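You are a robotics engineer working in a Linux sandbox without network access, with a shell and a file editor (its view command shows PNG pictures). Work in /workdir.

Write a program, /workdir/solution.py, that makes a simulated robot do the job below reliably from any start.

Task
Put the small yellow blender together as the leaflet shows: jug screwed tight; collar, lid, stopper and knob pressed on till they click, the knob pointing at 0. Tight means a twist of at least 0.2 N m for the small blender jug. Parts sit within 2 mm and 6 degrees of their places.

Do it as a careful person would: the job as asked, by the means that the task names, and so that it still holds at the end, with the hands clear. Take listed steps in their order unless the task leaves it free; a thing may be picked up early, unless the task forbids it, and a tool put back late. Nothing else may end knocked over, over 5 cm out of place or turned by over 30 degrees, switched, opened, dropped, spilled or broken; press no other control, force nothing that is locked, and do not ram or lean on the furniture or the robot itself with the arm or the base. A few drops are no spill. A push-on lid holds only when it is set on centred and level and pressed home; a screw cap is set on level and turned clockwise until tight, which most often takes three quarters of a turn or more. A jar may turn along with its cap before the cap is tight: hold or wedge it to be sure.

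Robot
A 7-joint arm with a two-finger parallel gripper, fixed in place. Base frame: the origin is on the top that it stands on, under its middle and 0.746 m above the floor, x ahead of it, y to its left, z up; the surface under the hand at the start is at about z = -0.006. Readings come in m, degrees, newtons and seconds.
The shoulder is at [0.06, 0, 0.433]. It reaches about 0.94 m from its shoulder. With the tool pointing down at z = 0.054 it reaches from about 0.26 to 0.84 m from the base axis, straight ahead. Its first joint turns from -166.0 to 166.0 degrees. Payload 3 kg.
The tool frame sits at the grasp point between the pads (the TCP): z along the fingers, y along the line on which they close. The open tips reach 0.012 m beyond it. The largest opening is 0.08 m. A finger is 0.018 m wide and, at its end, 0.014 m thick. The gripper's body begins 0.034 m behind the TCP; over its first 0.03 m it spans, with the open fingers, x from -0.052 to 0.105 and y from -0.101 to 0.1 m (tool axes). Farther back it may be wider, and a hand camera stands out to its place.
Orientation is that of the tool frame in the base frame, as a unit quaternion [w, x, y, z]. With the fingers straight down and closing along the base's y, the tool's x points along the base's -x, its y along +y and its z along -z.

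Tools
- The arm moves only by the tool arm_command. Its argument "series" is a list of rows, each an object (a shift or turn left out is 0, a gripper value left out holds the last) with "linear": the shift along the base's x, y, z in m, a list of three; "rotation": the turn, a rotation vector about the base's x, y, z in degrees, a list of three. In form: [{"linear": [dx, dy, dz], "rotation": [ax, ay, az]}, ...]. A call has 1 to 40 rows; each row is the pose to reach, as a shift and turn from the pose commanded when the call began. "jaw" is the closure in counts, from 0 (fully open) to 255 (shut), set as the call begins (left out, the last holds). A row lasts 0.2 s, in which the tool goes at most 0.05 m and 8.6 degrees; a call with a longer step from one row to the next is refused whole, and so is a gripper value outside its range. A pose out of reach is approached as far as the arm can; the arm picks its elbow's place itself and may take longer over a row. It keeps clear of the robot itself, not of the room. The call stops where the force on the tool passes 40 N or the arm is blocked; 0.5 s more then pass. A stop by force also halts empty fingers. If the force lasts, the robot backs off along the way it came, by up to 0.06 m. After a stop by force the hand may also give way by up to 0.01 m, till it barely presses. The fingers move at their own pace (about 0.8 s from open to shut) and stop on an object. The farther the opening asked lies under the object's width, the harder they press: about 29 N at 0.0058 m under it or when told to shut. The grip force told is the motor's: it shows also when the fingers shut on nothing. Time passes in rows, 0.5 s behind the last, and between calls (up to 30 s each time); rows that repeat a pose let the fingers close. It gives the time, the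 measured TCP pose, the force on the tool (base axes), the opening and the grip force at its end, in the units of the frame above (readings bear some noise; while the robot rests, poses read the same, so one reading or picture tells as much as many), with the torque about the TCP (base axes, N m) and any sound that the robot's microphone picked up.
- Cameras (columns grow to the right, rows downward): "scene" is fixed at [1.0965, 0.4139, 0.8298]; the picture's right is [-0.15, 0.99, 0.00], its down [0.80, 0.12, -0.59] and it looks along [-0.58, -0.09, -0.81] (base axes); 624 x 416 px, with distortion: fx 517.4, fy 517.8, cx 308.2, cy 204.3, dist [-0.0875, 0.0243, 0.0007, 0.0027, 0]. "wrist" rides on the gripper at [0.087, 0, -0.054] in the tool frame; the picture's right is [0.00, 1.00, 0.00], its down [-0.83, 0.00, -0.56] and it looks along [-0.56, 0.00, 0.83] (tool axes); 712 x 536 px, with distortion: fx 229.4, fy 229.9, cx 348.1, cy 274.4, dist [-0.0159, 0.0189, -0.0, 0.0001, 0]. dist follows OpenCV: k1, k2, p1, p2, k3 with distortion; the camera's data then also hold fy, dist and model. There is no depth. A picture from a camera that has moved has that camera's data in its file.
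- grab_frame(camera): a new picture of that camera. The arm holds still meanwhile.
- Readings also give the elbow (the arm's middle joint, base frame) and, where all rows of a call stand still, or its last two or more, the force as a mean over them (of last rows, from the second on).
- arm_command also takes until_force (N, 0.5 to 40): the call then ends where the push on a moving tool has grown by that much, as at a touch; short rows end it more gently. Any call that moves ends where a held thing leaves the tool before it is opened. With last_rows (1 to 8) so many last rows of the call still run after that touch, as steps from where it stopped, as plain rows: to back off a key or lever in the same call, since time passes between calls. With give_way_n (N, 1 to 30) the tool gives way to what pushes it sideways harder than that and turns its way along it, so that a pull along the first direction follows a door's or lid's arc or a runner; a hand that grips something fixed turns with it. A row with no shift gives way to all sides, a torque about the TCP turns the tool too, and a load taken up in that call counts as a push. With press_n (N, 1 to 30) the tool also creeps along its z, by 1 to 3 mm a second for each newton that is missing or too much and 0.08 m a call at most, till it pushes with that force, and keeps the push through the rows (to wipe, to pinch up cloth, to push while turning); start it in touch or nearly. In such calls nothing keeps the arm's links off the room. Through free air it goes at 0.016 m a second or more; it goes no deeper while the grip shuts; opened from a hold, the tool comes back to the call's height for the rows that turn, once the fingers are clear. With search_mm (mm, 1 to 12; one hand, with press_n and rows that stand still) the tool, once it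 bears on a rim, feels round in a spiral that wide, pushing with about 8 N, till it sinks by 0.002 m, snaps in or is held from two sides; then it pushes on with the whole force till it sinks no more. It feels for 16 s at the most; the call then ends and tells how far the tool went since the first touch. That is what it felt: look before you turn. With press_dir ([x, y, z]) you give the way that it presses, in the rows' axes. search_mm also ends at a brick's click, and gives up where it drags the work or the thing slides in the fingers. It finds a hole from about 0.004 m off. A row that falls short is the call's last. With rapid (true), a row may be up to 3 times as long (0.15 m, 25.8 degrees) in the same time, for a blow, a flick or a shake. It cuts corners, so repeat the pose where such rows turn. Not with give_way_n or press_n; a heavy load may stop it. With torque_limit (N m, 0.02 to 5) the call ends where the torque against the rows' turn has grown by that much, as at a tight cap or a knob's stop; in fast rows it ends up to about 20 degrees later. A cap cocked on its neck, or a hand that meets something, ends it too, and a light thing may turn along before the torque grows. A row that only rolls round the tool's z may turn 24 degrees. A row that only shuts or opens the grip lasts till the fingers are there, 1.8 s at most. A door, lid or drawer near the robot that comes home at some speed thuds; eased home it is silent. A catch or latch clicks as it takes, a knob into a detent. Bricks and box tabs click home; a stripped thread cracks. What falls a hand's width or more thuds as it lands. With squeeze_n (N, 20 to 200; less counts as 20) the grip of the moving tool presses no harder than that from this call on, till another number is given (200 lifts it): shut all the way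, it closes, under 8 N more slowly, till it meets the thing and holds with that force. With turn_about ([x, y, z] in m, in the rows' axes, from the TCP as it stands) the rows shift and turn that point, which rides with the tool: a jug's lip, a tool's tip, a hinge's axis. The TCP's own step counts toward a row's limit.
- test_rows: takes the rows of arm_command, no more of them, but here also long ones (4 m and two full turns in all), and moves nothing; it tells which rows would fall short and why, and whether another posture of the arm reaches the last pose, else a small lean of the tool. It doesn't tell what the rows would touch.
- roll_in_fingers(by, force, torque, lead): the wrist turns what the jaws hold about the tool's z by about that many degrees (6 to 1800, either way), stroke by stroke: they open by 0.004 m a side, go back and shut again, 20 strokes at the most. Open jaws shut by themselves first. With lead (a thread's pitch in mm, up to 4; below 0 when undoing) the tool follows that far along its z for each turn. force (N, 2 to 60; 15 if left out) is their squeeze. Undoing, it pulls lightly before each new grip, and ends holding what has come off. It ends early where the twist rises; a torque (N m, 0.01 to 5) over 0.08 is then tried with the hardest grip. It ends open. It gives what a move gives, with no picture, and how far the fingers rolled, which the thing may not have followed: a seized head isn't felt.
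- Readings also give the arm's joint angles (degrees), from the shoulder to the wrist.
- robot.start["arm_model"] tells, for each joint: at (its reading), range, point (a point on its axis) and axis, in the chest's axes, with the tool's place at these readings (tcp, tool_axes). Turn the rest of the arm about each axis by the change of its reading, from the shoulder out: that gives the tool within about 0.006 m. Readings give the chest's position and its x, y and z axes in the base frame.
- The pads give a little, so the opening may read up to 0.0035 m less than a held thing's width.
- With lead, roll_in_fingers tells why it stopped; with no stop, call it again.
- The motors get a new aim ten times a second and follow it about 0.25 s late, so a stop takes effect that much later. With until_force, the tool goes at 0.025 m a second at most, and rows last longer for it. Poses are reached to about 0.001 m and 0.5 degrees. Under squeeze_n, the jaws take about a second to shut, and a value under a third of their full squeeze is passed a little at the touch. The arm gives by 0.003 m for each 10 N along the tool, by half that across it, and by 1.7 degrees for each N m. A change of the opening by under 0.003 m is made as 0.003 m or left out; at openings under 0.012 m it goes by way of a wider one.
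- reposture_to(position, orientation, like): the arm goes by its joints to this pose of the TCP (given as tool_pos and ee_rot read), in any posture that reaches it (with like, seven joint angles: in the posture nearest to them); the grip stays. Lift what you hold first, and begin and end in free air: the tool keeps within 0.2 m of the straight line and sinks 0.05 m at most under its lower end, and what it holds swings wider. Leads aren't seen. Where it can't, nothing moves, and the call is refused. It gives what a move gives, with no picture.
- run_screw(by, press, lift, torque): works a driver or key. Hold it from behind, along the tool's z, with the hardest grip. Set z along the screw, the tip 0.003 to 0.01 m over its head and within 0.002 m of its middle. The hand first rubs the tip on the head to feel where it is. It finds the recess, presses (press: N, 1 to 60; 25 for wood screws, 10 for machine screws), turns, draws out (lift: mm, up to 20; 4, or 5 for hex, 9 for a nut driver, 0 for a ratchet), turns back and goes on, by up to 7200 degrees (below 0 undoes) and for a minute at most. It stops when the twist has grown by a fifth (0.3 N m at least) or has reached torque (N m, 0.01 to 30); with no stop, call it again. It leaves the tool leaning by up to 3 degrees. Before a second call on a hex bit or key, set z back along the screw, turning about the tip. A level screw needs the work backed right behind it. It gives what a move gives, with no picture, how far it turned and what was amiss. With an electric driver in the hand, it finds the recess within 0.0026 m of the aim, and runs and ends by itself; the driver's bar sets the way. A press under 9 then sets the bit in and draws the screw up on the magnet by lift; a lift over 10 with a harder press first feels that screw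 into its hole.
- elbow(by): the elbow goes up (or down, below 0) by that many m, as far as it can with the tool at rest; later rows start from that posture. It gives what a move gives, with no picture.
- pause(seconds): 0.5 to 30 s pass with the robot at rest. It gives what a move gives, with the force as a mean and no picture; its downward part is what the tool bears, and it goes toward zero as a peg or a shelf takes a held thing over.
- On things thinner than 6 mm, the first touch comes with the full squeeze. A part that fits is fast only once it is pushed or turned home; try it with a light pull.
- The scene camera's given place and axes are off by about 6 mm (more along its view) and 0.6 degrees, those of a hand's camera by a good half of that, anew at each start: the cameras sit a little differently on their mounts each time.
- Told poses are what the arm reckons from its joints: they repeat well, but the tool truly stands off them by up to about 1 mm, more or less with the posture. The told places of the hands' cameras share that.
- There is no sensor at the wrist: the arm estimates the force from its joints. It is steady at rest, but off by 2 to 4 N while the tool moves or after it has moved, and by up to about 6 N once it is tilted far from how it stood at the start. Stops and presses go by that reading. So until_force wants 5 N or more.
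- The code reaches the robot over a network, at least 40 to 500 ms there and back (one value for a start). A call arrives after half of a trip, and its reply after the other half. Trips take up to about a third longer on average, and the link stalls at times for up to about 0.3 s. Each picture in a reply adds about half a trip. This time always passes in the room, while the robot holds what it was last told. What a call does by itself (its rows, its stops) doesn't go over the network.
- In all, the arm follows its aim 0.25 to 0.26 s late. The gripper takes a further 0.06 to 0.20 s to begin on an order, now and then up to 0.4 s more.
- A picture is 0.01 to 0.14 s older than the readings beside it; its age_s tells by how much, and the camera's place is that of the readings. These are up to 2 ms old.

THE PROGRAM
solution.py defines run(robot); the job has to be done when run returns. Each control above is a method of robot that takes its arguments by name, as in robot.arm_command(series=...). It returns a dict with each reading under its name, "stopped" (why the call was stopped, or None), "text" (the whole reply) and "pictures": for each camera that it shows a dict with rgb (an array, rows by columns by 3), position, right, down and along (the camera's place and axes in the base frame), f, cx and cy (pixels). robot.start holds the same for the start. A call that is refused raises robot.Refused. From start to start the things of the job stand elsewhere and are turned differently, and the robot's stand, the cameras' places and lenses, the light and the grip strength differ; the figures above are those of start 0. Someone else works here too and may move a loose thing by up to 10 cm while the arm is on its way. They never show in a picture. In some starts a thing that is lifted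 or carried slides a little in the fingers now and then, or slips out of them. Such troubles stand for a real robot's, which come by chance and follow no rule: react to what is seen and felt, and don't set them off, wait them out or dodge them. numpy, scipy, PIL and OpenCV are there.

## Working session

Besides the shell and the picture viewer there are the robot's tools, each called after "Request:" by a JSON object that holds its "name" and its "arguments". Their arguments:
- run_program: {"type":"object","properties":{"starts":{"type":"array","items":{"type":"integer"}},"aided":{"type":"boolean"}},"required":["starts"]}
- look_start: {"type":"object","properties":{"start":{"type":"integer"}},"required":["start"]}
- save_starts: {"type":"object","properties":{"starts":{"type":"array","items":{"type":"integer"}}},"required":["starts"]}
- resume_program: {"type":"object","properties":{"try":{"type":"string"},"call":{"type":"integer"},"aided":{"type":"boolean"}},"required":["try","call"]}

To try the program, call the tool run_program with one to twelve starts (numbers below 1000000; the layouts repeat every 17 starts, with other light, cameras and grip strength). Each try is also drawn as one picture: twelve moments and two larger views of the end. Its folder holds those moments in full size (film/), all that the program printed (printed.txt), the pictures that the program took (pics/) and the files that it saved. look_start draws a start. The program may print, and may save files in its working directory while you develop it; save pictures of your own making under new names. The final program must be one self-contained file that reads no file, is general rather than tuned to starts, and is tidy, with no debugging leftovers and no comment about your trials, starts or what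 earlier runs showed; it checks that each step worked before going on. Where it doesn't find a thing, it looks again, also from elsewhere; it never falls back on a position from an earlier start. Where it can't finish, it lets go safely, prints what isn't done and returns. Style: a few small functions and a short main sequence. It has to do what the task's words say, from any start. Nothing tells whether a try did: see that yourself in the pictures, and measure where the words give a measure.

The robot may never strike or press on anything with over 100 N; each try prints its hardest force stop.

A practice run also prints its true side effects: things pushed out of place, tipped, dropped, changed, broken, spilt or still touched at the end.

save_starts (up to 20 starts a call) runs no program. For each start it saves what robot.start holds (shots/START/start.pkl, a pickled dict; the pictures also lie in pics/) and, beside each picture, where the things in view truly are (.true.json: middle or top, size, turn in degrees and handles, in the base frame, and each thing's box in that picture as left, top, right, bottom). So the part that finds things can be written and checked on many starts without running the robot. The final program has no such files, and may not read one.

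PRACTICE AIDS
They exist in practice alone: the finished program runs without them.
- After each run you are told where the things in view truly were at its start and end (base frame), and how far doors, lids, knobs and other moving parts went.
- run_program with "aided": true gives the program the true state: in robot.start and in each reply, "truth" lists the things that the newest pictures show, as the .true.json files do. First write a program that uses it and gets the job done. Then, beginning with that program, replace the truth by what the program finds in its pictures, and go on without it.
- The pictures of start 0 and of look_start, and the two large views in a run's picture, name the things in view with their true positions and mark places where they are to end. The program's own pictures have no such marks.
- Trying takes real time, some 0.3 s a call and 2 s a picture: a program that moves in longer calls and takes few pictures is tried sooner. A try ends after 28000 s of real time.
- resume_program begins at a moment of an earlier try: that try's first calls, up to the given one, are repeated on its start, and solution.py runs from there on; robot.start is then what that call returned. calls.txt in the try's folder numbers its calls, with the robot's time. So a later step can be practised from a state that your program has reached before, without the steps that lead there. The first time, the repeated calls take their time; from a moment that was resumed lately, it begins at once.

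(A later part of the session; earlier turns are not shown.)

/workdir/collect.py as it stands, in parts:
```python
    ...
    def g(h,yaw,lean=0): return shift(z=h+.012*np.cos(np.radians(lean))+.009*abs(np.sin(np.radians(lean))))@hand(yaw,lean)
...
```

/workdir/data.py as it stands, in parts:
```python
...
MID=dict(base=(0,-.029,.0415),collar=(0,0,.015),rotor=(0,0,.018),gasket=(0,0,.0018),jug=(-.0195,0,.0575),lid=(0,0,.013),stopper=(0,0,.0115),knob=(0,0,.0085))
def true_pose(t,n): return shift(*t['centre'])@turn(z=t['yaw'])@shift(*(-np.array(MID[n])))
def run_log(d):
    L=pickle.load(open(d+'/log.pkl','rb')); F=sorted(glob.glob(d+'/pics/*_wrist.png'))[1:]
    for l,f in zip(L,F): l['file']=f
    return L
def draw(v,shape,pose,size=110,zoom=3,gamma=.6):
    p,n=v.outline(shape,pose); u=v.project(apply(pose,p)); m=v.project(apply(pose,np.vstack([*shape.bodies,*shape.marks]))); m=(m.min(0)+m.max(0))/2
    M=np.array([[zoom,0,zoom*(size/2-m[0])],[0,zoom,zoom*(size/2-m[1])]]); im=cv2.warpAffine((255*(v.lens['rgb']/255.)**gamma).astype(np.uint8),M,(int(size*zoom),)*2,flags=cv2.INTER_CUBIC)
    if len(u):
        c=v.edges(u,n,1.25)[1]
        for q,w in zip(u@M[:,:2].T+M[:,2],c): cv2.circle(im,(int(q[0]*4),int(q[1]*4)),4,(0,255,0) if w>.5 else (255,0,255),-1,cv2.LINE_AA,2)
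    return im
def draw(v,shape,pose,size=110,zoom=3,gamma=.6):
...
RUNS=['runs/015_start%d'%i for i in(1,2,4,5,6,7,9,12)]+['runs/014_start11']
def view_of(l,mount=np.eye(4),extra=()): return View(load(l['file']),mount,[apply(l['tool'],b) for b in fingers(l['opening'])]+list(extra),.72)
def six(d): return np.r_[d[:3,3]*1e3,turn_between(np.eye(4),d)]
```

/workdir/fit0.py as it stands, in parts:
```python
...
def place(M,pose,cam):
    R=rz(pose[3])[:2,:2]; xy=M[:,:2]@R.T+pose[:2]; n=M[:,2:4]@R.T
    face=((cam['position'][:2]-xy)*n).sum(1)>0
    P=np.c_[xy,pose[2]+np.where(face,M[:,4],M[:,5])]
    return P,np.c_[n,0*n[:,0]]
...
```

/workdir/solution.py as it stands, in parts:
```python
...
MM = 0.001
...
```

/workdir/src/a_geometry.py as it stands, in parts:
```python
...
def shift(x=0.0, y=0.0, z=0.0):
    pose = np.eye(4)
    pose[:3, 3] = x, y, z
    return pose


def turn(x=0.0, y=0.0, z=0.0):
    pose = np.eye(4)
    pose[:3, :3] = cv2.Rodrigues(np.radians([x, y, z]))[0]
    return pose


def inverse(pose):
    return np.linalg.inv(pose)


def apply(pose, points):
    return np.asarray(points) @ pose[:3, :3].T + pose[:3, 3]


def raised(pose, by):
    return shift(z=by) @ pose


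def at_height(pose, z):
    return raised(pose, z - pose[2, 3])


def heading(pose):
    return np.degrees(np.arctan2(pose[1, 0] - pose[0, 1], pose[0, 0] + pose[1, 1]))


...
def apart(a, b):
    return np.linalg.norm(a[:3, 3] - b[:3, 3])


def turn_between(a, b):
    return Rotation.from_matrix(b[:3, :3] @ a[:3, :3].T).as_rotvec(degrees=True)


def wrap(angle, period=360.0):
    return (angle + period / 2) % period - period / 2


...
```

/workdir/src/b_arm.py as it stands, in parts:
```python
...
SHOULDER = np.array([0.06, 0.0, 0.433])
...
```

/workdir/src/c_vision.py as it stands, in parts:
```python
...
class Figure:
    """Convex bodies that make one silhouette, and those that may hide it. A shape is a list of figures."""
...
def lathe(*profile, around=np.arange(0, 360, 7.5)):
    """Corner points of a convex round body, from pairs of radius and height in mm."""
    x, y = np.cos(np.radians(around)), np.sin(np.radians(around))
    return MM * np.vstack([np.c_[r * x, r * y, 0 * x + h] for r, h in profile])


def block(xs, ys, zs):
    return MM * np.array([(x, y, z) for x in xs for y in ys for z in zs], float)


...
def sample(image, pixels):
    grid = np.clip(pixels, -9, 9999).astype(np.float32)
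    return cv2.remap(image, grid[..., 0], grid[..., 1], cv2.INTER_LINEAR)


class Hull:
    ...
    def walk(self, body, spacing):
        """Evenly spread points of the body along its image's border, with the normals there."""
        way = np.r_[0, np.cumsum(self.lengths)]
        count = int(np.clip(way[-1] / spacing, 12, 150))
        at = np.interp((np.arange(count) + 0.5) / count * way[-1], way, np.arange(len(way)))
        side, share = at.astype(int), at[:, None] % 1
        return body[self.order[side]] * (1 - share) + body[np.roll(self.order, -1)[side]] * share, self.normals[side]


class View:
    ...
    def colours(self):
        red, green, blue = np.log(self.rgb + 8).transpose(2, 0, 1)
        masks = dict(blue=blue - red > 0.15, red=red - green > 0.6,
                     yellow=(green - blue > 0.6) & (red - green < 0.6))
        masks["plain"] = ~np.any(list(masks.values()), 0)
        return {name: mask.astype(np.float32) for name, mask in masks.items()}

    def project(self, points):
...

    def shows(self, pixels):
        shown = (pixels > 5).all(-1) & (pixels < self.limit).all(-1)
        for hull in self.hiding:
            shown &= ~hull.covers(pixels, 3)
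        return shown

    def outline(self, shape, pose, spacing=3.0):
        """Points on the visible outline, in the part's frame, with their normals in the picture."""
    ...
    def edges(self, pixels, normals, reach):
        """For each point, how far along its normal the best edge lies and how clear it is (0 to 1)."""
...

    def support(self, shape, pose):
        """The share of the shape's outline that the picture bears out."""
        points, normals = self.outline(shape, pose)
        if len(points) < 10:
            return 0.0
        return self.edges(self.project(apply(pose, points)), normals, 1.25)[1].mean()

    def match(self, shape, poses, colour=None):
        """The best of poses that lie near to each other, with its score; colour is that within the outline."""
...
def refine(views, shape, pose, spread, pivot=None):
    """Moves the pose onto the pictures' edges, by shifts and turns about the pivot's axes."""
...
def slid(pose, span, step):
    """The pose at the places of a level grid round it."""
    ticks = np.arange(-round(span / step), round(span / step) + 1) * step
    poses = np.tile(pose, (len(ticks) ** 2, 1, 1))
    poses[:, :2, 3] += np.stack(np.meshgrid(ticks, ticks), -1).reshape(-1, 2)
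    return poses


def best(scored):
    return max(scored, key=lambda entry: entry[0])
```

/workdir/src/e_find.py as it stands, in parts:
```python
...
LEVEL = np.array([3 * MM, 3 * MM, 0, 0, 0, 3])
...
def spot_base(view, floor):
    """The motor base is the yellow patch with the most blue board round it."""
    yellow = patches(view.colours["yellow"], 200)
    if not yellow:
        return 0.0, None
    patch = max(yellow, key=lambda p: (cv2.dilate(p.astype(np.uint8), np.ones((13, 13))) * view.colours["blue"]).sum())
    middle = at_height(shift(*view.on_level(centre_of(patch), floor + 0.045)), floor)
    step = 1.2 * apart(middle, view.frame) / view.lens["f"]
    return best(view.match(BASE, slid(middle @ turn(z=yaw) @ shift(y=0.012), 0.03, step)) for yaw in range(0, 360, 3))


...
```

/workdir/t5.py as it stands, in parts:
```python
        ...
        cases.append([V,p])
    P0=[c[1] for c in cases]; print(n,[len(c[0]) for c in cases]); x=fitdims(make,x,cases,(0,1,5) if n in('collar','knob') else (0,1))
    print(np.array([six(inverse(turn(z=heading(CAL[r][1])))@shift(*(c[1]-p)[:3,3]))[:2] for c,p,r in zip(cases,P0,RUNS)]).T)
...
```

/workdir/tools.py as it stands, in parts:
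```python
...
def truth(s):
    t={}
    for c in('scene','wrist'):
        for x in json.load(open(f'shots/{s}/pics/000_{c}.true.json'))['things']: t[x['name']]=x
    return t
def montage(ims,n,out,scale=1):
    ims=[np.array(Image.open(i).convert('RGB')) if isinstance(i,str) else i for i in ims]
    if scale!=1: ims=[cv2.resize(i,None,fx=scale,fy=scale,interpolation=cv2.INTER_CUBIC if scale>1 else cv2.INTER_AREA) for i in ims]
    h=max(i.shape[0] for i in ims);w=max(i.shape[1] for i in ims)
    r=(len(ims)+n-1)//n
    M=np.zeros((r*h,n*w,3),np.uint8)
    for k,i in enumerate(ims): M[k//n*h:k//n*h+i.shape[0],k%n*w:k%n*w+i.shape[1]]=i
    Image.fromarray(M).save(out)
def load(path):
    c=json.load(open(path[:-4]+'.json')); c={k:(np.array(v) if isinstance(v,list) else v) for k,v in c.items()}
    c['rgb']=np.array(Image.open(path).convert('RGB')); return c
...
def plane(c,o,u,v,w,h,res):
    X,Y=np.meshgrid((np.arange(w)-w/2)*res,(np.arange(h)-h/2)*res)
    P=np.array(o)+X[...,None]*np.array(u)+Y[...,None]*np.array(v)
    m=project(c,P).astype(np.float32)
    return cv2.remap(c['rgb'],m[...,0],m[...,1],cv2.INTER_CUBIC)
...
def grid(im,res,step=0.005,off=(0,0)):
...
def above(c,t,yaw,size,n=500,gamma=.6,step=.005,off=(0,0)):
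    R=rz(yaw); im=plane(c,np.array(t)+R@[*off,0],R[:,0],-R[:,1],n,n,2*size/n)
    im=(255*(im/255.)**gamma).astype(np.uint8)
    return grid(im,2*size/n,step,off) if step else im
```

View /workdir/v/a.png

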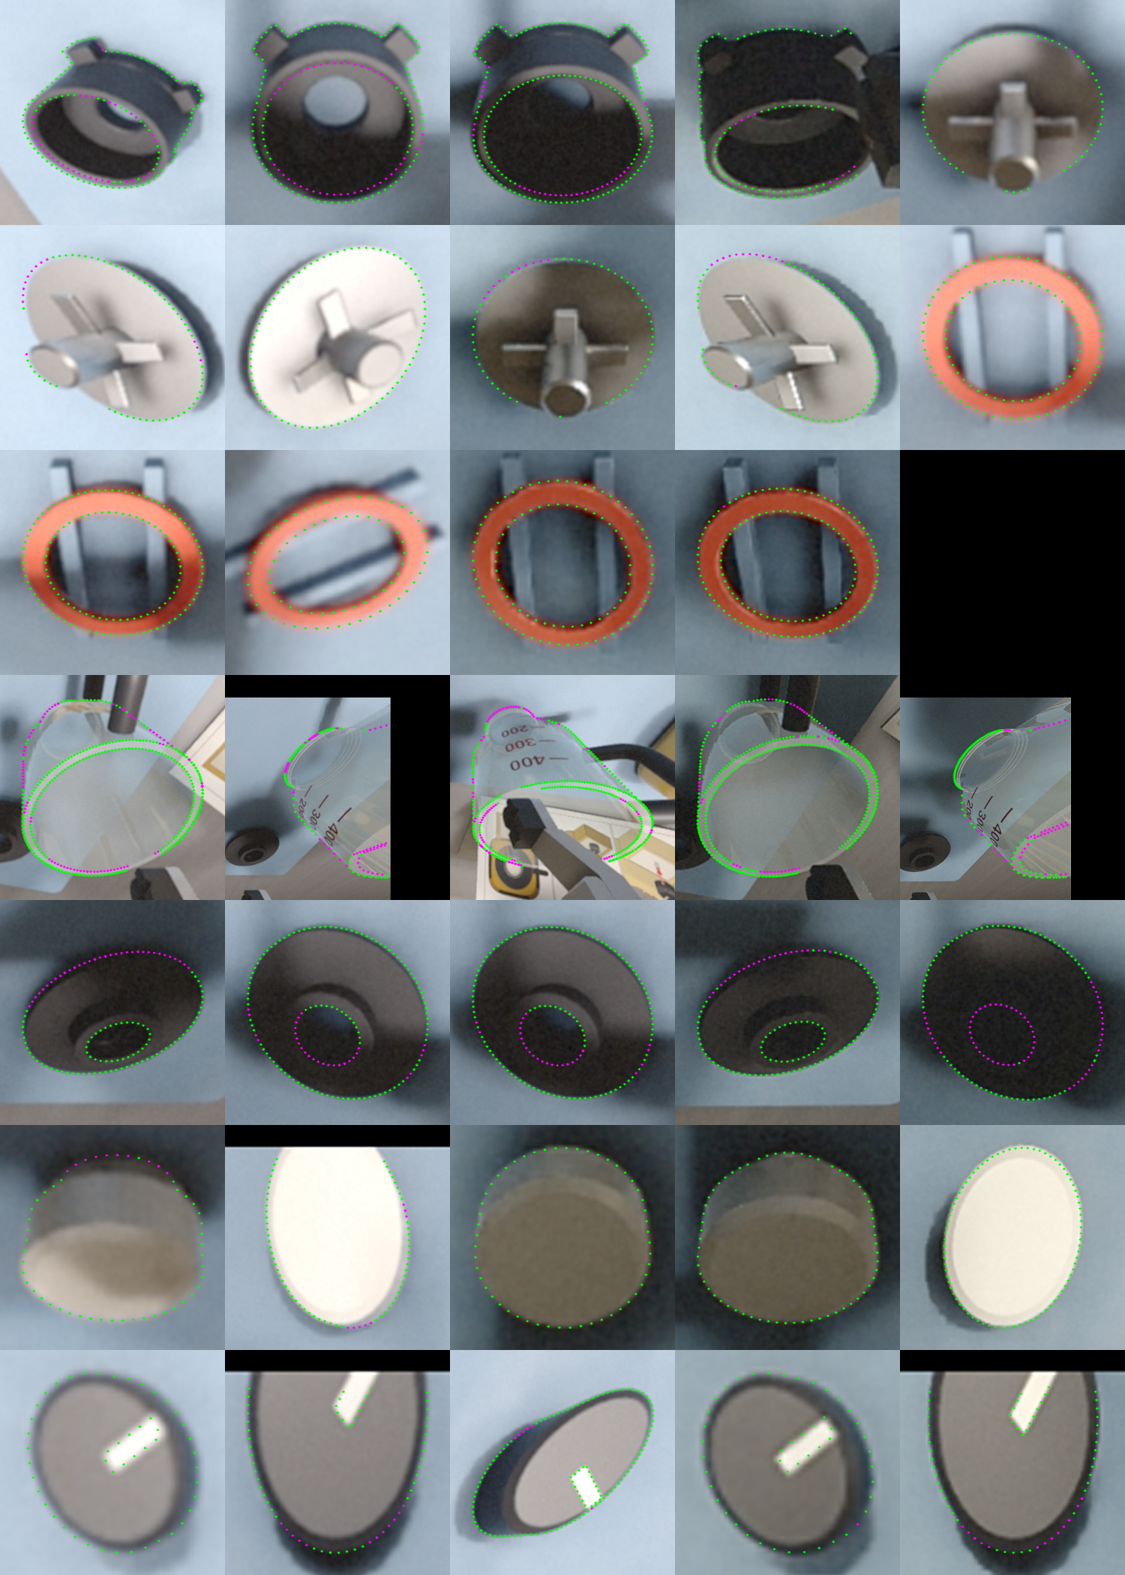

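```bash
cd /workdir && cat > t6.py <<'EOF'
from data import *
from tools import *
CAL=pickle.load(open('cal.pkl','rb'))
H={};R={}
for s in range(17):
    T={k.split()[-1]:v for k,v in truth(s).items()}
    z0=np.mean([true_pose(T[n],n)[2,3] for n in('base','collar','jug','lid','stopper','knob') if n in T])
    for n in MID:
        if n in T: H.setdefault(n,[]).append(T[n]['centre'][2]-z0); R.setdefault(n,[]).append(np.hypot(*(true_pose(T[n],n)[:2,3]-SHOULDER[:2])))
for n in H: print(n,round(np.mean(H[n])*1e3,2),round(min(R[n]),3),round(max(R[n]),3),T[n]['size'])
ims=[]
r=RUNS[0]; L=run_log(r)
for l in L:
    if (l['tag'],l['part']) in(('high','knob'),('survey',None),('low','knob')) and len(ims)<3:
        v=view_of(l,CAL[r][0]); c=load(l['file']); F=v.frame; c.update(position=F[:3,3],right=F[:3,0],down=F[:3,1],along=F[:3,2]); p=at_height(true_pose(l['truth']['jug'],'jug'),CAL[r][1][2,3])
        if l['tag']=='survey': ims.append(above(c,apply(p,[0,0,.098]),heading(p),.06,500,off=(-.04,0)))
        else: ims.append(grid((255*(plane(c,apply(p,[-.03,0,.06]),p[:3,0],[0,0,-1],500,500,.14/500)/255.)**.6).astype(np.uint8),.14/500,.005,(-.03,.06)))
montage(ims,3,'v/a.png')
EOF
python3 t6.py; grep -h -B1 -A1 MOVED runs/015_start*/printed.txt | cut -c1-170
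```

```text
base 41.53 0.503 0.53 [0.12, 0.178, 0.083]
collar 14.94 0.379 0.402 [0.073, 0.073, 0.03]
rotor 18.94 0.284 0.313 [0.049, 0.049, 0.036]
gasket 8.71 0.303 0.331 [0.049, 0.049, 0.004]
jug 57.53 0.691 0.719 [0.127, 0.088, 0.115]
lid 12.94 0.823 0.851 [0.089, 0.091, 0.026]
stopper 11.53 0.77 0.793 [0.037, 0.037, 0.023]
knob 8.53 0.673 0.695 [0.028, 0.028, 0.017]
  MOVED collar [0.458, 0.059, 0.016] [0.505, 0.037, 0.016] 43.0 42.0 0 t 56.9
--
  MOVED collar [0.39, 0.186, 0.022] [0.357, 0.275, 0.022] 58.0 59.0 0 t 53.7
--
  MOVED stopper [0.794, 0.232, 0.015] [0.849, 0.244, 0.015] 30.0 33.0 0 t 71.5
--
  MOVED collar [0.27, -0.334, 0.018] [0.329, -0.254, 0.018] -19.0 -16.0 0 t 52.0
```

View /workdir/v/a.png

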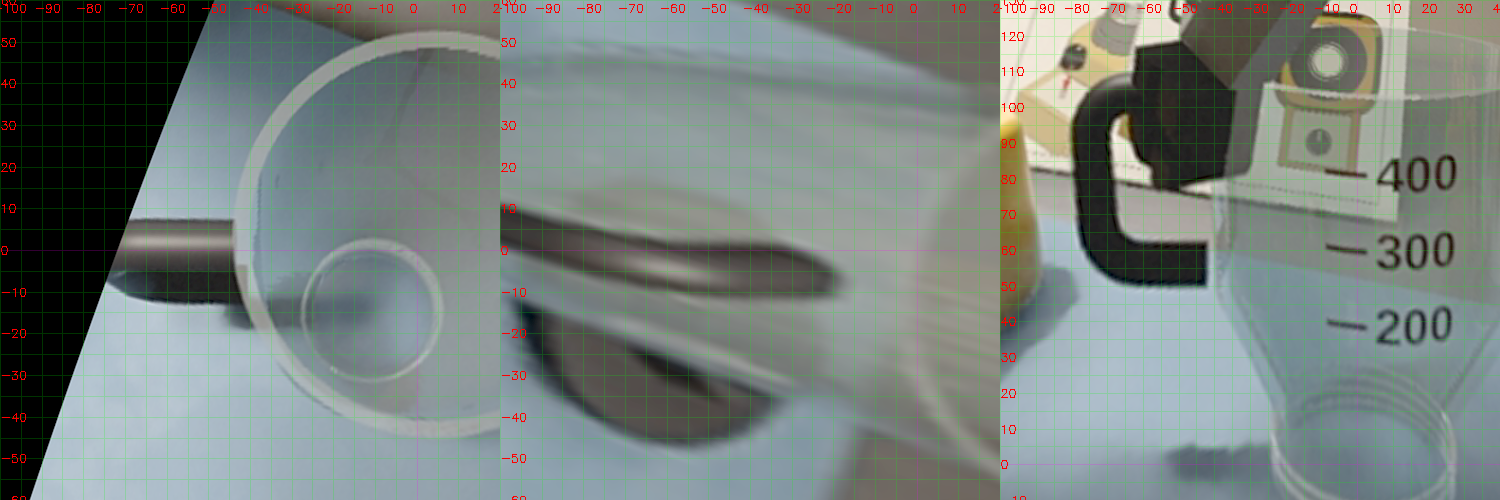

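```bash
cd /workdir && python3 - <<'EOF'
import re
s=open('src/c_vision.py').read()
s=s.replace('''def block(xs''','''def hoop(profile, start, end, pieces):
    ends = np.linspace(start, end, pieces + 1)
    return [lathe(*profile, around=np.linspace(a, b, 3)) for a, b in zip(ends, ends[1:])]


def tube(radius, *stations):
    ball = lathe(*[(radius * np.cos(a), radius * np.sin(a)) for a in np.linspace(-1.4, 1.4, 7)], around=range(0, 360, 30))
    return [np.vstack([ball + MM * a, ball + MM * b]) for a, b in zip(np.array(stations), np.array(stations[1:]))]


def block(xs''')
s=s.replace("count = int(np.clip(way[-1] / spacing, 12, 150))","count = int(np.clip(way[-1] / spacing, 8, 150))")
open('src/c_vision.py','w').write(s)
s=open('t5.py').read()
s=re.sub(r"gasket=\(.*\n","gasket=(lambda r,c,h0,h1,ri:[Figure(hoop([(r-c,h0),(r,h0+c),(r,h1-c),(r-c,h1),(ri+c,h0),(ri,h0+c),(ri,h1-c),(ri+c,h1)],0,360,24))],[24.5,.5,0,3.5,18.6],.007),\n",s)
s=re.sub(r"jug=\(.*\n","jug=(lambda r,x1,x2,h1,h2:[Figure([lathe((44.1,115.2))]),Figure([lathe((40.3,115.2))]),Figure(tube(r,(-44,0,h1),(x1+12,0,h1),(x1+3.5,0,h1-3.5),(x1,0,h1-12),(x2,0,h2+10),(x2+10,0,h2),(-41,0,h2)),[lathe((44,115),(41,52),(24,16))])],[6,-77,-75,103,56],0),\n",s)
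s=s.replace("('collar','knob')","('collar','knob','jug')")
open('t5.py','w').write(s)
EOF
(python3 t5.py gasket > o1.txt &  python3 t5.py jug > o2.txt; wait); cat o1.txt o2.txt
```

```text
gasket [5, 5, 5, 5, 5, 5, 5, 5]
[24.75  0.87  1.99  4.39 18.78] med 0.25 clear 0.99
[[-0.3  -0.02  0.36 -1.53 -0.55 -0.49 -1.06 -0.18]
 [-1.43  0.54  0.08  0.43  0.41  0.05 -0.73  0.32]]
jug [6, 6, 6, 5, 5, 6, 5, 6]
[  5.81 -76.1  -73.94 104.67  56.23] med 0.33 clear 0.79
[[ 1.05  0.68  1.77  0.21  0.52  0.33 -0.04  0.5 ]
 [-0.36  0.24 -0.32  1.34  1.03  0.18  0.45  0.49]]
```

```bash
cd /workdir && cat > src/d_shapes.py <<'EOF'
# ---------------------------------------------------------------- the blender's shapes

HOUSING = np.vstack([block((-58, 58), (-58, 58), [0]), block((-48, 48), (-51, 51), [72])])
SOCKET = [piece for quarter in (0, 90, 180, 270)
          for piece in hoop([(38, 72), (38, 83), (31.8, 83), (30.4, 81.6), (30.4, 72)], quarter + 12.6, quarter + 77.4, 6)]
DIAL = block((-33.1, 33.1), (-111.9, -54), [41])
BOWL = lathe((44.1, 115), (41.2, 52), (24.8, 17))
HANDLE = tube(5.8, (-48, 0, 104.5), (-64, 0, 104.5), (-72.6, 0, 101), (-76, 0, 92.5), (-74, 0, 66), (-64, 0, 56), (-45, 0, 56))
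LUGS = [block((-36.3, 36.3), (-5, 5), (2, 10)), block((-5, 5), (-36.3, 36.3), (2, 10))]

BASE = [Figure([*SOCKET, lathe((8.9, 72), (8.9, 73.7))]), Figure([DIAL], [HOUSING])]
COLLAR = [Figure([lathe((28, 0), (29.1, 1), (29.1, 30)), *LUGS]), Figure([lathe((25.6, 30))])]
ROTOR = [Figure([lathe((24.7, 9), (24.7, 10)), lathe((5.7, 9), (5.7, 35), (4.7, 36))], [lathe((16.5, 14), (16.5, 22))])]
GASKET = [Figure(hoop([(24.1, 0), (24.7, 0.6), (24.7, 2.9), (24.1, 3.5), (19.4, 0), (18.8, 0.6), (18.8, 2.9), (19.4, 3.5)],
                      0, 360, 24))]
JUG = [Figure([lathe((44.1, 115))]), Figure([lathe((40.3, 115))]), Figure(HANDLE, [BOWL]),
       Figure([BOWL, lathe((24.8, 17), (24.8, 0))])]
LID = [Figure([lathe((45.5, 7), (45.5, 12)), lathe((21.7, 13), (21.7, 26))]), Figure([lathe((15.7, 25.7))])]
STOPPER = [Figure([lathe((18.6, 9), (18.6, 21.5), (17.1, 23)), lathe((13.5, 0), (14.6, 9))])]
KNOB = [Figure([lathe((13.9, 0), (13.9, 16), (13.1, 16.8))]), Figure([block((-1.5, 1.5), (1, 12.2), [17.5])])]


EOF
cat > t7.py <<'EOF'
from data import *
CAL=pickle.load(open('cal.pkl','rb'))
r=RUNS[-1]; L=run_log(r); m,b=CAL[r]; ims=[]
for n,S,dz in(('collar',COLLAR,0),('rotor',ROTOR,.001),('gasket',GASKET,.007),('jug',JUG,0)):
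    E={l['tag']:l for l in L if l['part']==n}
    p=at_height(true_pose(E['low']['truth'][n],n),b[2,3]+dz); p0=p
    p=refine([view_of(E[t],m) for t in('high','low')],S,p,np.array([.003,.003,.0,0,0,3*(n in('collar','jug'))]))
    G=inverse(p)@E['gripped']['tool']; print(n,six(inverse(p0)@p))
    for t in('gripped','near','over','entry'):
        l=E[t]; v=view_of(l,m); q0=l['tool']@inverse(G)
        q=refine([v],S,q0,np.array([.002,.002,.002,1,3,1*(n in('collar','jug'))]),l['tool'])
        vb=view_of(l,m,[apply(q,x) for f in S for x in f.bodies]); bb=refine([vb],BASE,b,LEVEL)
        print('  ',t,((q-q0)[:3,3]*1e3)@l['tool'][:3,:3],turn_between(q0,q)@l['tool'][:3,:3],round(v.support(S,q),2),'base',six(inverse(b)@bb)[[0,1,5]],round(vb.support(BASE,bb),2))
        if t in('near','over'): ims.append(draw(v,S,q,None,380))
montage(ims,4,'v/a.png')
EOF
python3 t7.py
```

```text
collar [ 0.56  0.51  0.    0.    0.   -0.06]
   gripped [ 0.94  0.01 -0.72] [ 0.04 -0.55  0.99] 0.39 base [-0.  0.  0.] 0.0
   near [ 1.38 -0.31 -1.21] [ 0.4   0.5  -0.11] 0.58 base [ 0.41 -0.79 -0.1 ] 0.87
   over [ 1.05 -0.23 -0.83] [-0.19  0.26 -0.47] 0.51 base [ 0.15 -0.24 -0.09] 0.8
   entry [ 1.55  0.07 -0.64] [ 0.1  -0.2   1.27] 0.39 base [-0.18 -0.02  0.02] 0.69
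rotor [0.67 0.51 0.   0.   0.   0.  ]
   gripped [-0.61 -0.73 -1.12] [-0.3  -3.69 -0.  ] 0.83 base [-0.  0.  0.] 0.0
   near [ 0.55 -0.88  0.46] [ 0.69  3.12 -0.03] 0.95 base [-0.34 -0.15 -0.29] 0.57
   over [-0.38 -0.59 -1.12] [-0.45 -3.92  0.02] 0.99 base [-0.87  0.49  0.48] 0.54
   entry [ 1.78 -0.93 -0.75] [ 0.19  0.65 -0.  ] 0.97 base [-0.92  0.1   0.44] 0.58
gasket [0.26 0.47 0.   0.   0.   0.  ]
   gripped [ 0.85  0.44 -0.61] [ 0.26 -0.16 -0.  ] 0.81 base [-0.  0.  0.] 0.0
   near [-0.24 -0.26  0.25] [ 0.73 -0.54 -0.  ] 0.99 base [ 0.38 -1.8  -0.56] 0.87
   over [ 0.05  0.15 -0.07] [ 0.44 -0.58  0.  ] 0.96 base [-0.88  0.38  0.39] 0.51
   entry [ 0.93  0.43 -0.77] [ 0.18 -0.25  0.  ] 0.99 base [-0.71  0.31  0.38] 0.49
jug [0.97 0.4  0.   0.   0.   0.59]
   gripped [ 0.3  -0.74 -0.57] [-0.01 -0.15 -0.77] 0.77 base [-0.  0.  0.] 0.0
   near [ 0.42 -1.84 -0.32] [ 0.4  -0.12 -0.61] 0.78 base [-0.  0.  0.] 0.0
   over [ 0.18 -2.29 -0.34] [ 0.42 -0.23  1.71] 0.68 base [ 0.81  0.56 -0.85] 0.67
   entry [ 0.5  -1.98 -0.25] [ 0.46 -0.1  -0.14] 0.77 base [ 1.05  0.57 -0.44] 0.7
```

View /workdir/v/a.png

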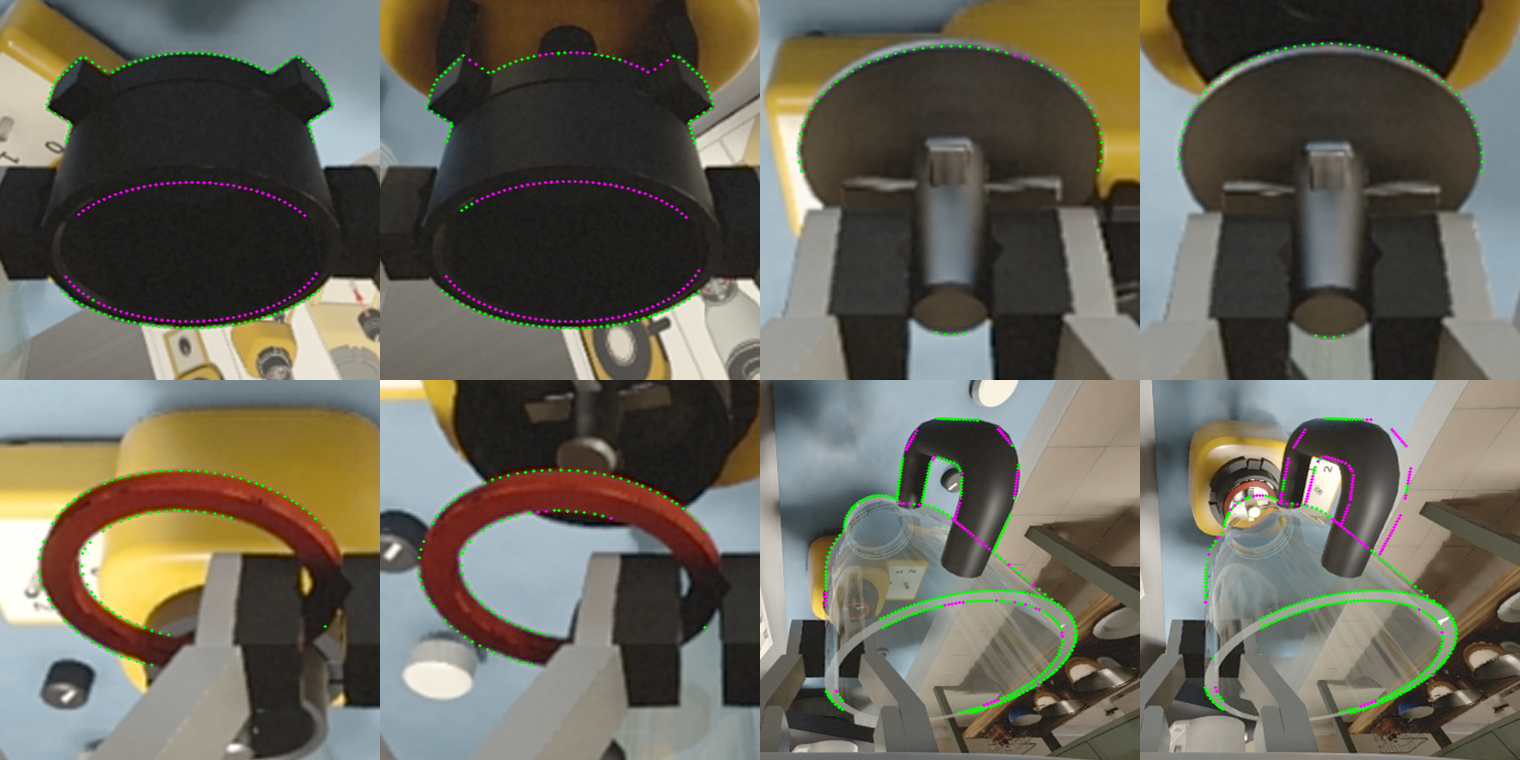

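```bash
cd /workdir && cat > src/d_shapes.py <<'EOF'
# ---------------------------------------------------------------- the blender

@dataclass(eq=False)
class Part:
    name: str
    shape: list
    seat: np.ndarray        # its pose on the motor base
    entry: float            # how far over the seat it begins to mate
    hold: float             # height of the fingertips on it
    width: float            # its thickness between the pads
    colour: str = "plain"
    cue: list = ()          # the figures that show its yaw
    period: float = 15.0    # turns by this angle fit the seat equally well
    wall: float = 0.0       # radius at which it is pinched; 0 grips it across
    rest: float = 0.0       # height of the stand that it is laid out on
    slack: float = 0.02     # how much wider than it the jaws open
    push: float = None      # opening of the fingertips that press it home
    leans: tuple = (0, -8, 8, -15, 15, -22, 22, -30, 30, -40, 40)

    @cached_property
    def bulk(self):
        return [np.vstack([body for figure in shape for body in figure.bodies])
                for shape in (self.shape, self.cue) if shape]

    @property
    def height(self):
        return self.bulk[0][:, 2].max()


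HOUSING = np.vstack([block((-58, 58), (-58, 58), [0]), block((-48, 48), (-51, 51), [72])])
SOCKET = [piece for side in (0, 90, 180, 270)
          for piece in hoop([(38, 72), (38, 83), (31.8, 83), (30.4, 81.6), (30.4, 72)], side + 12.6, side + 77.4, 6)]
DIAL = block((-33.1, 33.1), (-111.9, -54), [41])
BASE = [Figure([*SOCKET, lathe((8.9, 72), (8.9, 73.7))]), Figure([DIAL], [HOUSING])]
BASE_BULK = [HOUSING, lathe((38, 83)), block((-41, 41), (-118, -50), [41])]
LEAFLET_ZONE = [block((-320, 320), (115 + 25 * i, 450), [top]) for i, top in enumerate((55, 110, 165, 270))]

LUGGED = Figure([lathe((28, 0), (29.1, 1), (29.1, 30)),
                 block((-36.3, 36.3), (-5, 5), (2, 10)), block((-5, 5), (-36.3, 36.3), (2, 10))])
SPINDLE = Figure([lathe((24.7, 9), (24.7, 10)), lathe((5.7, 9), (5.7, 35), (4.7, 36))], [lathe((16.5, 14), (16.5, 22))])
RING = Figure(hoop([(24.1, 1), (24.7, 1.6), (24.7, 3.2), (24.1, 3.8), (18.8, 1), (18.8, 3.8)], 0, 360, 24))
BOWL = lathe((44.1, 115), (41.2, 52), (24.8, 17))
GLASS = [Figure([lathe((44.1, 115))]), Figure([lathe((40.3, 115))]), Figure([BOWL, lathe((24.8, 17), (24.8, 0))])]
HANDLE = Figure(tube(5.8, (-48, 0, 104), (-64, 0, 104), (-73, 0, 101), (-76, 0, 92), (-74, 0, 66), (-64, 0, 56)), [BOWL])
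CAP = [Figure([lathe((45.5, 7), (45.5, 12)), lathe((21.7, 13), (21.7, 26))]), Figure([lathe((15.7, 25.7))])]
PLUG = Figure([lathe((18.6, 9), (18.6, 21.5), (17.1, 23)), lathe((13.5, 0), (14.6, 9))])
DRUM = Figure([lathe((13.9, 0), (13.9, 16), (13.1, 16.8))])
POINTER = Figure([block((-1.5, 1.5), (1, 12.2), [17.2])])

COLLAR = Part("collar", [LUGGED, Figure([lathe((25.6, 30))])], shift(z=0.072), entry=0.011, hold=0.013, width=0.0585,
              cue=[LUGGED], period=90, push=0.04)
ROTOR = Part("rotor", [SPINDLE], shift(z=0.074), entry=0.028, hold=0.024, width=0.011, rest=0.001, leans=(0, -8, 8))
GASKET = Part("gasket", [RING], shift(z=0.084), entry=0.027, hold=0.0, width=0.0063, colour="red", wall=0.0217,
              rest=0.007, slack=0.01, leans=(0,))
JUG = Part("jug", GLASS, shift(z=0.088), entry=0.023, hold=0.091, width=0.004, colour=None, cue=[HANDLE], period=360,
           wall=0.0418, leans=(0, -8, 8, -15, 15))
LID = Part("lid", CAP, shift(z=0.195), entry=0.008, hold=0.0145, width=0.042, push=0.022, leans=(0, -8, 8, -15, 15))
STOPPER = Part("stopper", [PLUG], shift(z=0.213), entry=0.008, hold=0.0095, width=0.036, push=0.0)
KNOB = Part("knob", [DRUM, POINTER], shift(0, -0.089, 0.041), entry=0.011, hold=0.003, width=0.0273, cue=[POINTER],
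            period=360, push=0.0)
PARTS = [COLLAR, ROTOR, GASKET, JUG, LID, STOPPER, KNOB]


EOF
cat >> data.py <<'EOF'
PN={p.name:p for p in PARTS}
EOF
cat > t8.py <<'EOF'
from data import *
CAL=pickle.load(open('cal.pkl','rb')); R={}
for r in RUNS[int(sys.argv[1])::2]:
    L=run_log(r); m,b=CAL[r]
    for l in [l for l in L if l['tag']=='survey']:
        v=view_of(l,m)
        for part in PARTS:
            T=true_pose(l['truth'][part.name],part.name)
            tiles=[b@shift(x,y,part.rest) for x in np.arange(-.42,.43,.04) for y in np.arange(-.22,.11,.04)]
            tiles=[t for t in tiles if v.shows(v.project(apply(t,[0,0,part.height]))) and np.hypot(*(t-v.frame)[:2,3])<.26]
            S=[v.match(part.shape[:1],slid(t,.02,1.2*apart(raised(t,part.height),v.frame)/v.lens['f']),part.colour) for t in tiles]
            tr=max([s for s,p in S if apart(p,T)<.005],default=np.nan); f=best([(s,p) for s,p in S if apart(p,T)>.012])
            R.setdefault(part.name,[]).append((tr,f[0],*(inverse(b)@f[1])[:2,3]))
for n,x in R.items():
    x=np.array(x); print(n,x[:,0][~np.isnan(x[:,0])],'false',x[:,1],x[x[:,1].argmax(),2:])
EOF
time (python3 t8.py 0 > o1.txt &  python3 t8.py 1 > o2.txt; wait); cat o1.txt o2.txt
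```

```text
collar [0.47 0.51 0.47 0.49 0.49] false [0.24 0.3  0.25 0.32 0.25 0.32 0.25 0.33 0.25 0.3 ] [ 0.03 -0.09]
rotor [0.8  0.81 0.69 0.74 0.83] false [0.42 0.63 0.58 0.59 0.46 0.6  0.5  0.58 0.46 0.64] [-0.15 -0.11]
gasket [0.8  0.82 0.82 0.84 0.87] false [0.18 0.17 0.19 0.17 0.19 0.17 0.22 0.17 0.18 0.18] [0.19 0.01]
jug [0.78 0.86 0.75 0.73 0.82] false [0.28 0.48 0.28 0.48 0.37 0.47 0.32 0.5  0.32 0.47] [-0.05 -0.01]
lid [0.83 0.81 0.8  0.8  0.84] false [0.22 0.29 0.24 0.3  0.27 0.34 0.24 0.34 0.24 0.27] [ 0.03 -0.09]
stopper [0.64 0.67 0.71 0.71 0.65] false [0.22 0.36 0.29 0.41 0.24 0.48 0.26 0.49 0.22 0.49] [-0.2   0.01]
knob [0.54 0.59 0.56 0.55 0.59] false [0.42 0.36 0.44 0.4  0.42 0.32 0.44 0.33 0.42 0.32] [ 0.25 -0.13]
collar [0.51 0.52 0.5  0.52] false [0.23 0.29 0.3  0.32 0.25 0.31 0.26 0.3 ] [ 0.02 -0.09]
rotor [0.79 0.84 0.71 0.82] false [0.66 0.56 0.58 0.48 0.41 0.63 0.61 0.47] [0.19 0.01]
gasket [0.85 0.83 0.85 0.87] false [0.2  0.17 0.2  0.19 0.17 0.17 0.22 0.18] [0.19 0.01]
jug [0.88 0.86 0.73 0.91] false [0.3  0.46 0.31 0.47 0.33 0.48 0.39 0.5 ] [-0.05 -0.01]
lid [0.75 0.81 0.84 0.75] false [0.24 0.28 0.24 0.28 0.17 0.27 0.25 0.24] [ 0.03 -0.09]
stopper [0.71 0.74 0.67 0.78] false [0.26 0.43 0.43 0.42 0.23 0.47 0.39 0.41] [-0.2   0.01]
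knob [0.58 0.61 0.57 0.61] false [0.43 0.37 0.42 0.32 0.41 0.36 0.41 0.31] [ 0.25 -0.13]
real	0m13.961s
user	0m24.048s
sys	0m1.067s
```

```bash
cd /workdir && python3 - <<'EOF'
s=open('src/c_vision.py').read()
s=s.replace('''    def shows(self, pixels):''','''    def pitch(self, pose):
        """The length that a pixel spans at this place."""
        return apart(pose, self.frame) / self.lens["f"]

    def shows(self, pixels):''')
s=s.replace('''    def support(self, shape, pose):
        """The share of the shape's outline that the picture bears out."""
        points, normals = self.outline(shape, pose)
        if len(points) < 10:
            return 0.0
        return self.edges(self.project(apply(pose, points)), normals, 1.25)[1].mean()
''','''    def support(self, shape, pose, colour=None):
        """The share of the shape's outline that the picture bears out."""
        points, normals = self.outline(shape, pose)
        if len(points) < 10:
            return 0.0
        pixels = self.project(apply(pose, points))
        within = sample(self.colours[colour], (pixels - 2.5 * normals)[None])[0] if colour else 1
        return (self.edges(pixels, normals, 1.25)[1] * within).mean()
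''')
s=s.replace('''    return max(scored, key=lambda entry: entry[0])''','''    return max(scored, key=lambda entry: entry[0], default=(0.0, None))''')
open('src/c_vision.py','w').write(s)
s=open('src/e_find.py').read()
s=s.replace('''    step = 1.2 * apart(middle, view.frame) / view.lens["f"]
''','''    step = 1.2 * view.pitch(middle)
''')
s+='''def pin_down(view, part, pose):
    if part.cue:
        pose = best(view.match(part.shape[:1] + part.cue, slid(pose @ turn(z=yaw), 2 * MM, MM))
                    for yaw in np.arange(0, part.period, 3))[1]
    pose = refine([view], part.shape, pose, LEVEL)
    return view.support(part.shape, pose, part.colour), pose


def spot(view, part, places):
    """How well the part shows round any of the places, and its pose there."""
    tops = [(place, raised(place, part.height)) for place in places]
    rough = [view.match(part.shape[:1], slid(place, 0.02, 1.2 * view.pitch(top)), part.colour) for place, top in tops
             if view.shows(view.project(top[:3, 3])) and np.hypot(*(top - view.frame)[:2, 3]) < 0.26]
    return best(pin_down(view, part, pose) for _, pose in sorted(rough, key=lambda entry: entry[0])[-4:])


'''
open('src/e_find.py','w').write(s)
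EOF
cat > t8.py <<'EOF'
from data import *
CAL=pickle.load(open('cal.pkl','rb')); R={}
for r in RUNS[int(sys.argv[1])::2]:
    L=run_log(r); m,b=CAL[r]
    for l in [l for l in L if l['tag']=='survey']:
        v=view_of(l,m)
        for part in PARTS:
            T=true_pose(l['truth'][part.name],part.name)
            tiles=[b@shift(x,y,part.rest) for x in np.arange(-.42,.43,.04) for y in np.arange(-.22,.11,.04)]
            s,p=spot(v,part,tiles); g=lambda p:v.match(part.shape,p[None],part.colour)[0]
            if apart(p,T)<.005: R.setdefault(part.name,[]).append((s,g(p),wrap(heading(p)-heading(T),part.period)))
            s,p=spot(v,part,[t for t in tiles if apart(t,T)>.045]); R.setdefault(part.name+' false',[]).append((s,g(p),0))
for n,x in sorted(R.items()):
    x=np.array(x); print(n,x[:,0],x[:,1],x[:,2] if n in('collar','jug','knob') else '')
EOF
time (python3 t8.py 0 > o1.txt &  python3 t8.py 1 > o2.txt; wait); cat o1.txt o2.txt | sort
```

```text
collar [0.67 0.73 0.82 0.8 ] [0.63 0.64 0.64 0.67] [-0.17  0.32  0.52 -0.37]
collar [0.82 0.65 0.65 0.67 0.81] [0.64 0.6  0.62 0.61 0.64] [-0.87  0.57  0.39 -0.61  0.24]
collar false [0.23 0.55 0.24 0.47 0.27 0.51 0.28 0.53 0.24 0.53] [0.23 0.36 0.19 0.37 0.26 0.37 0.22 0.38 0.24 0.37] 
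collar false [0.27 0.48 0.36 0.44 0.28 0.54 0.27 0.45] [0.21 0.39 0.31 0.38 0.24 0.37 0.27 0.39] 
gasket [1.   0.99 0.95 0.99 1.  ] [0.86 0.83 0.83 0.87 0.87] 
gasket [1.   0.99 1.   0.99] [0.87 0.88 0.87 0.87] 
gasket false [0.   0.11 0.   0.12 0.   0.11 0.   0.   0.   0.09] [0.13 0.13 0.15 0.15 0.13 0.13 0.17 0.16 0.13 0.16] 
gasket false [0. 0. 0. 0. 0. 0. 0. 0.] [0.15 0.11 0.16 0.14 0.16 0.17 0.15 0.14] 
jug [0.91 0.89 0.89 0.9  0.92] [0.82 0.85 0.81 0.83 0.84] [-134.43 -133.53 -133.44 -134.42 -133.82]
jug [0.96 0.9  0.86 0.93] [0.87 0.84 0.78 0.88] [-134.1 -119.1 -133.1   -1.7]
jug false [0.21 0.4  0.21 0.38 0.35 0.43 0.22 0.41] [0.17 0.38 0.16 0.38 0.25 0.38 0.31 0.39] 
jug false [0.24 0.41 0.2  0.42 0.3  0.42 0.3  0.42 0.3  0.41] [0.22 0.38 0.19 0.38 0.21 0.39 0.27 0.37 0.24 0.38] 
knob [0.73 0.77 0.71 0.72 0.72] [0.6  0.62 0.6  0.6  0.6 ] [1.   1.96 1.15 0.67 1.89]
knob [0.79 0.77 0.72 0.79] [0.64 0.65 0.59 0.64] [1.4  1.06 2.05 1.78]
knob false [0.43 0.41 0.45 0.39 0.45 0.38 0.44 0.42] [0.3  0.29 0.33 0.28 0.32 0.28 0.33 0.27] 
knob false [0.46 0.44 0.44 0.48 0.43 0.26 0.43 0.35 0.45 0.39] [0.34 0.28 0.35 0.33 0.35 0.29 0.25 0.26 0.34 0.27] 
lid [0.69 0.89 0.79 0.74] [0.61 0.77 0.71 0.66] 
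lid [0.74 0.71 0.75 0.74 0.76] [0.68 0.65 0.66 0.63 0.68] 
lid false [0.24 0.4  0.22 0.4  0.23 0.46 0.24 0.45 0.24 0.4 ] [0.16 0.24 0.1  0.25 0.2  0.27 0.17 0.22 0.17 0.21] 
lid false [0.26 0.34 0.24 0.34 0.18 0.4  0.23 0.31] [0.18 0.21 0.18 0.22 0.11 0.22 0.1  0.2 ] 
rotor [0.96 0.95 0.94 0.96] [0.79 0.84 0.74 0.85] 
rotor [0.99 0.99 0.96 0.99] [0.88 0.87 0.79 0.86] 
rotor false [0.38 0.85 0.72 0.7  0.59 0.74 0.54 0.71 0.45 0.78] [0.43 0.64 0.59 0.58 0.47 0.6  0.5  0.57 0.47 0.65] 
rotor false [0.84 0.67 0.72 0.66 0.42 0.81 0.69 0.42] [0.67 0.54 0.58 0.48 0.41 0.64 0.6  0.44] 
stopper [0.7  0.61 0.71 0.73 0.72] [0.66 0.63 0.71 0.7  0.67] 
stopper [0.71 0.8  0.74 0.99] [0.67 0.73 0.67 0.79] 
stopper false [0.22 0.42 0.66 0.48 0.43 0.49 0.41 0.53] [0.2  0.42 0.44 0.43 0.23 0.35 0.31 0.42] 
stopper false [0.27 0.42 0.35 0.48 0.3  0.38 0.3  0.48 0.33 0.51] [0.18 0.34 0.27 0.37 0.17 0.33 0.19 0.24 0.22 0.35] 
real	0m56.700s
user	1m39.645s
sys	0m1.533s
```

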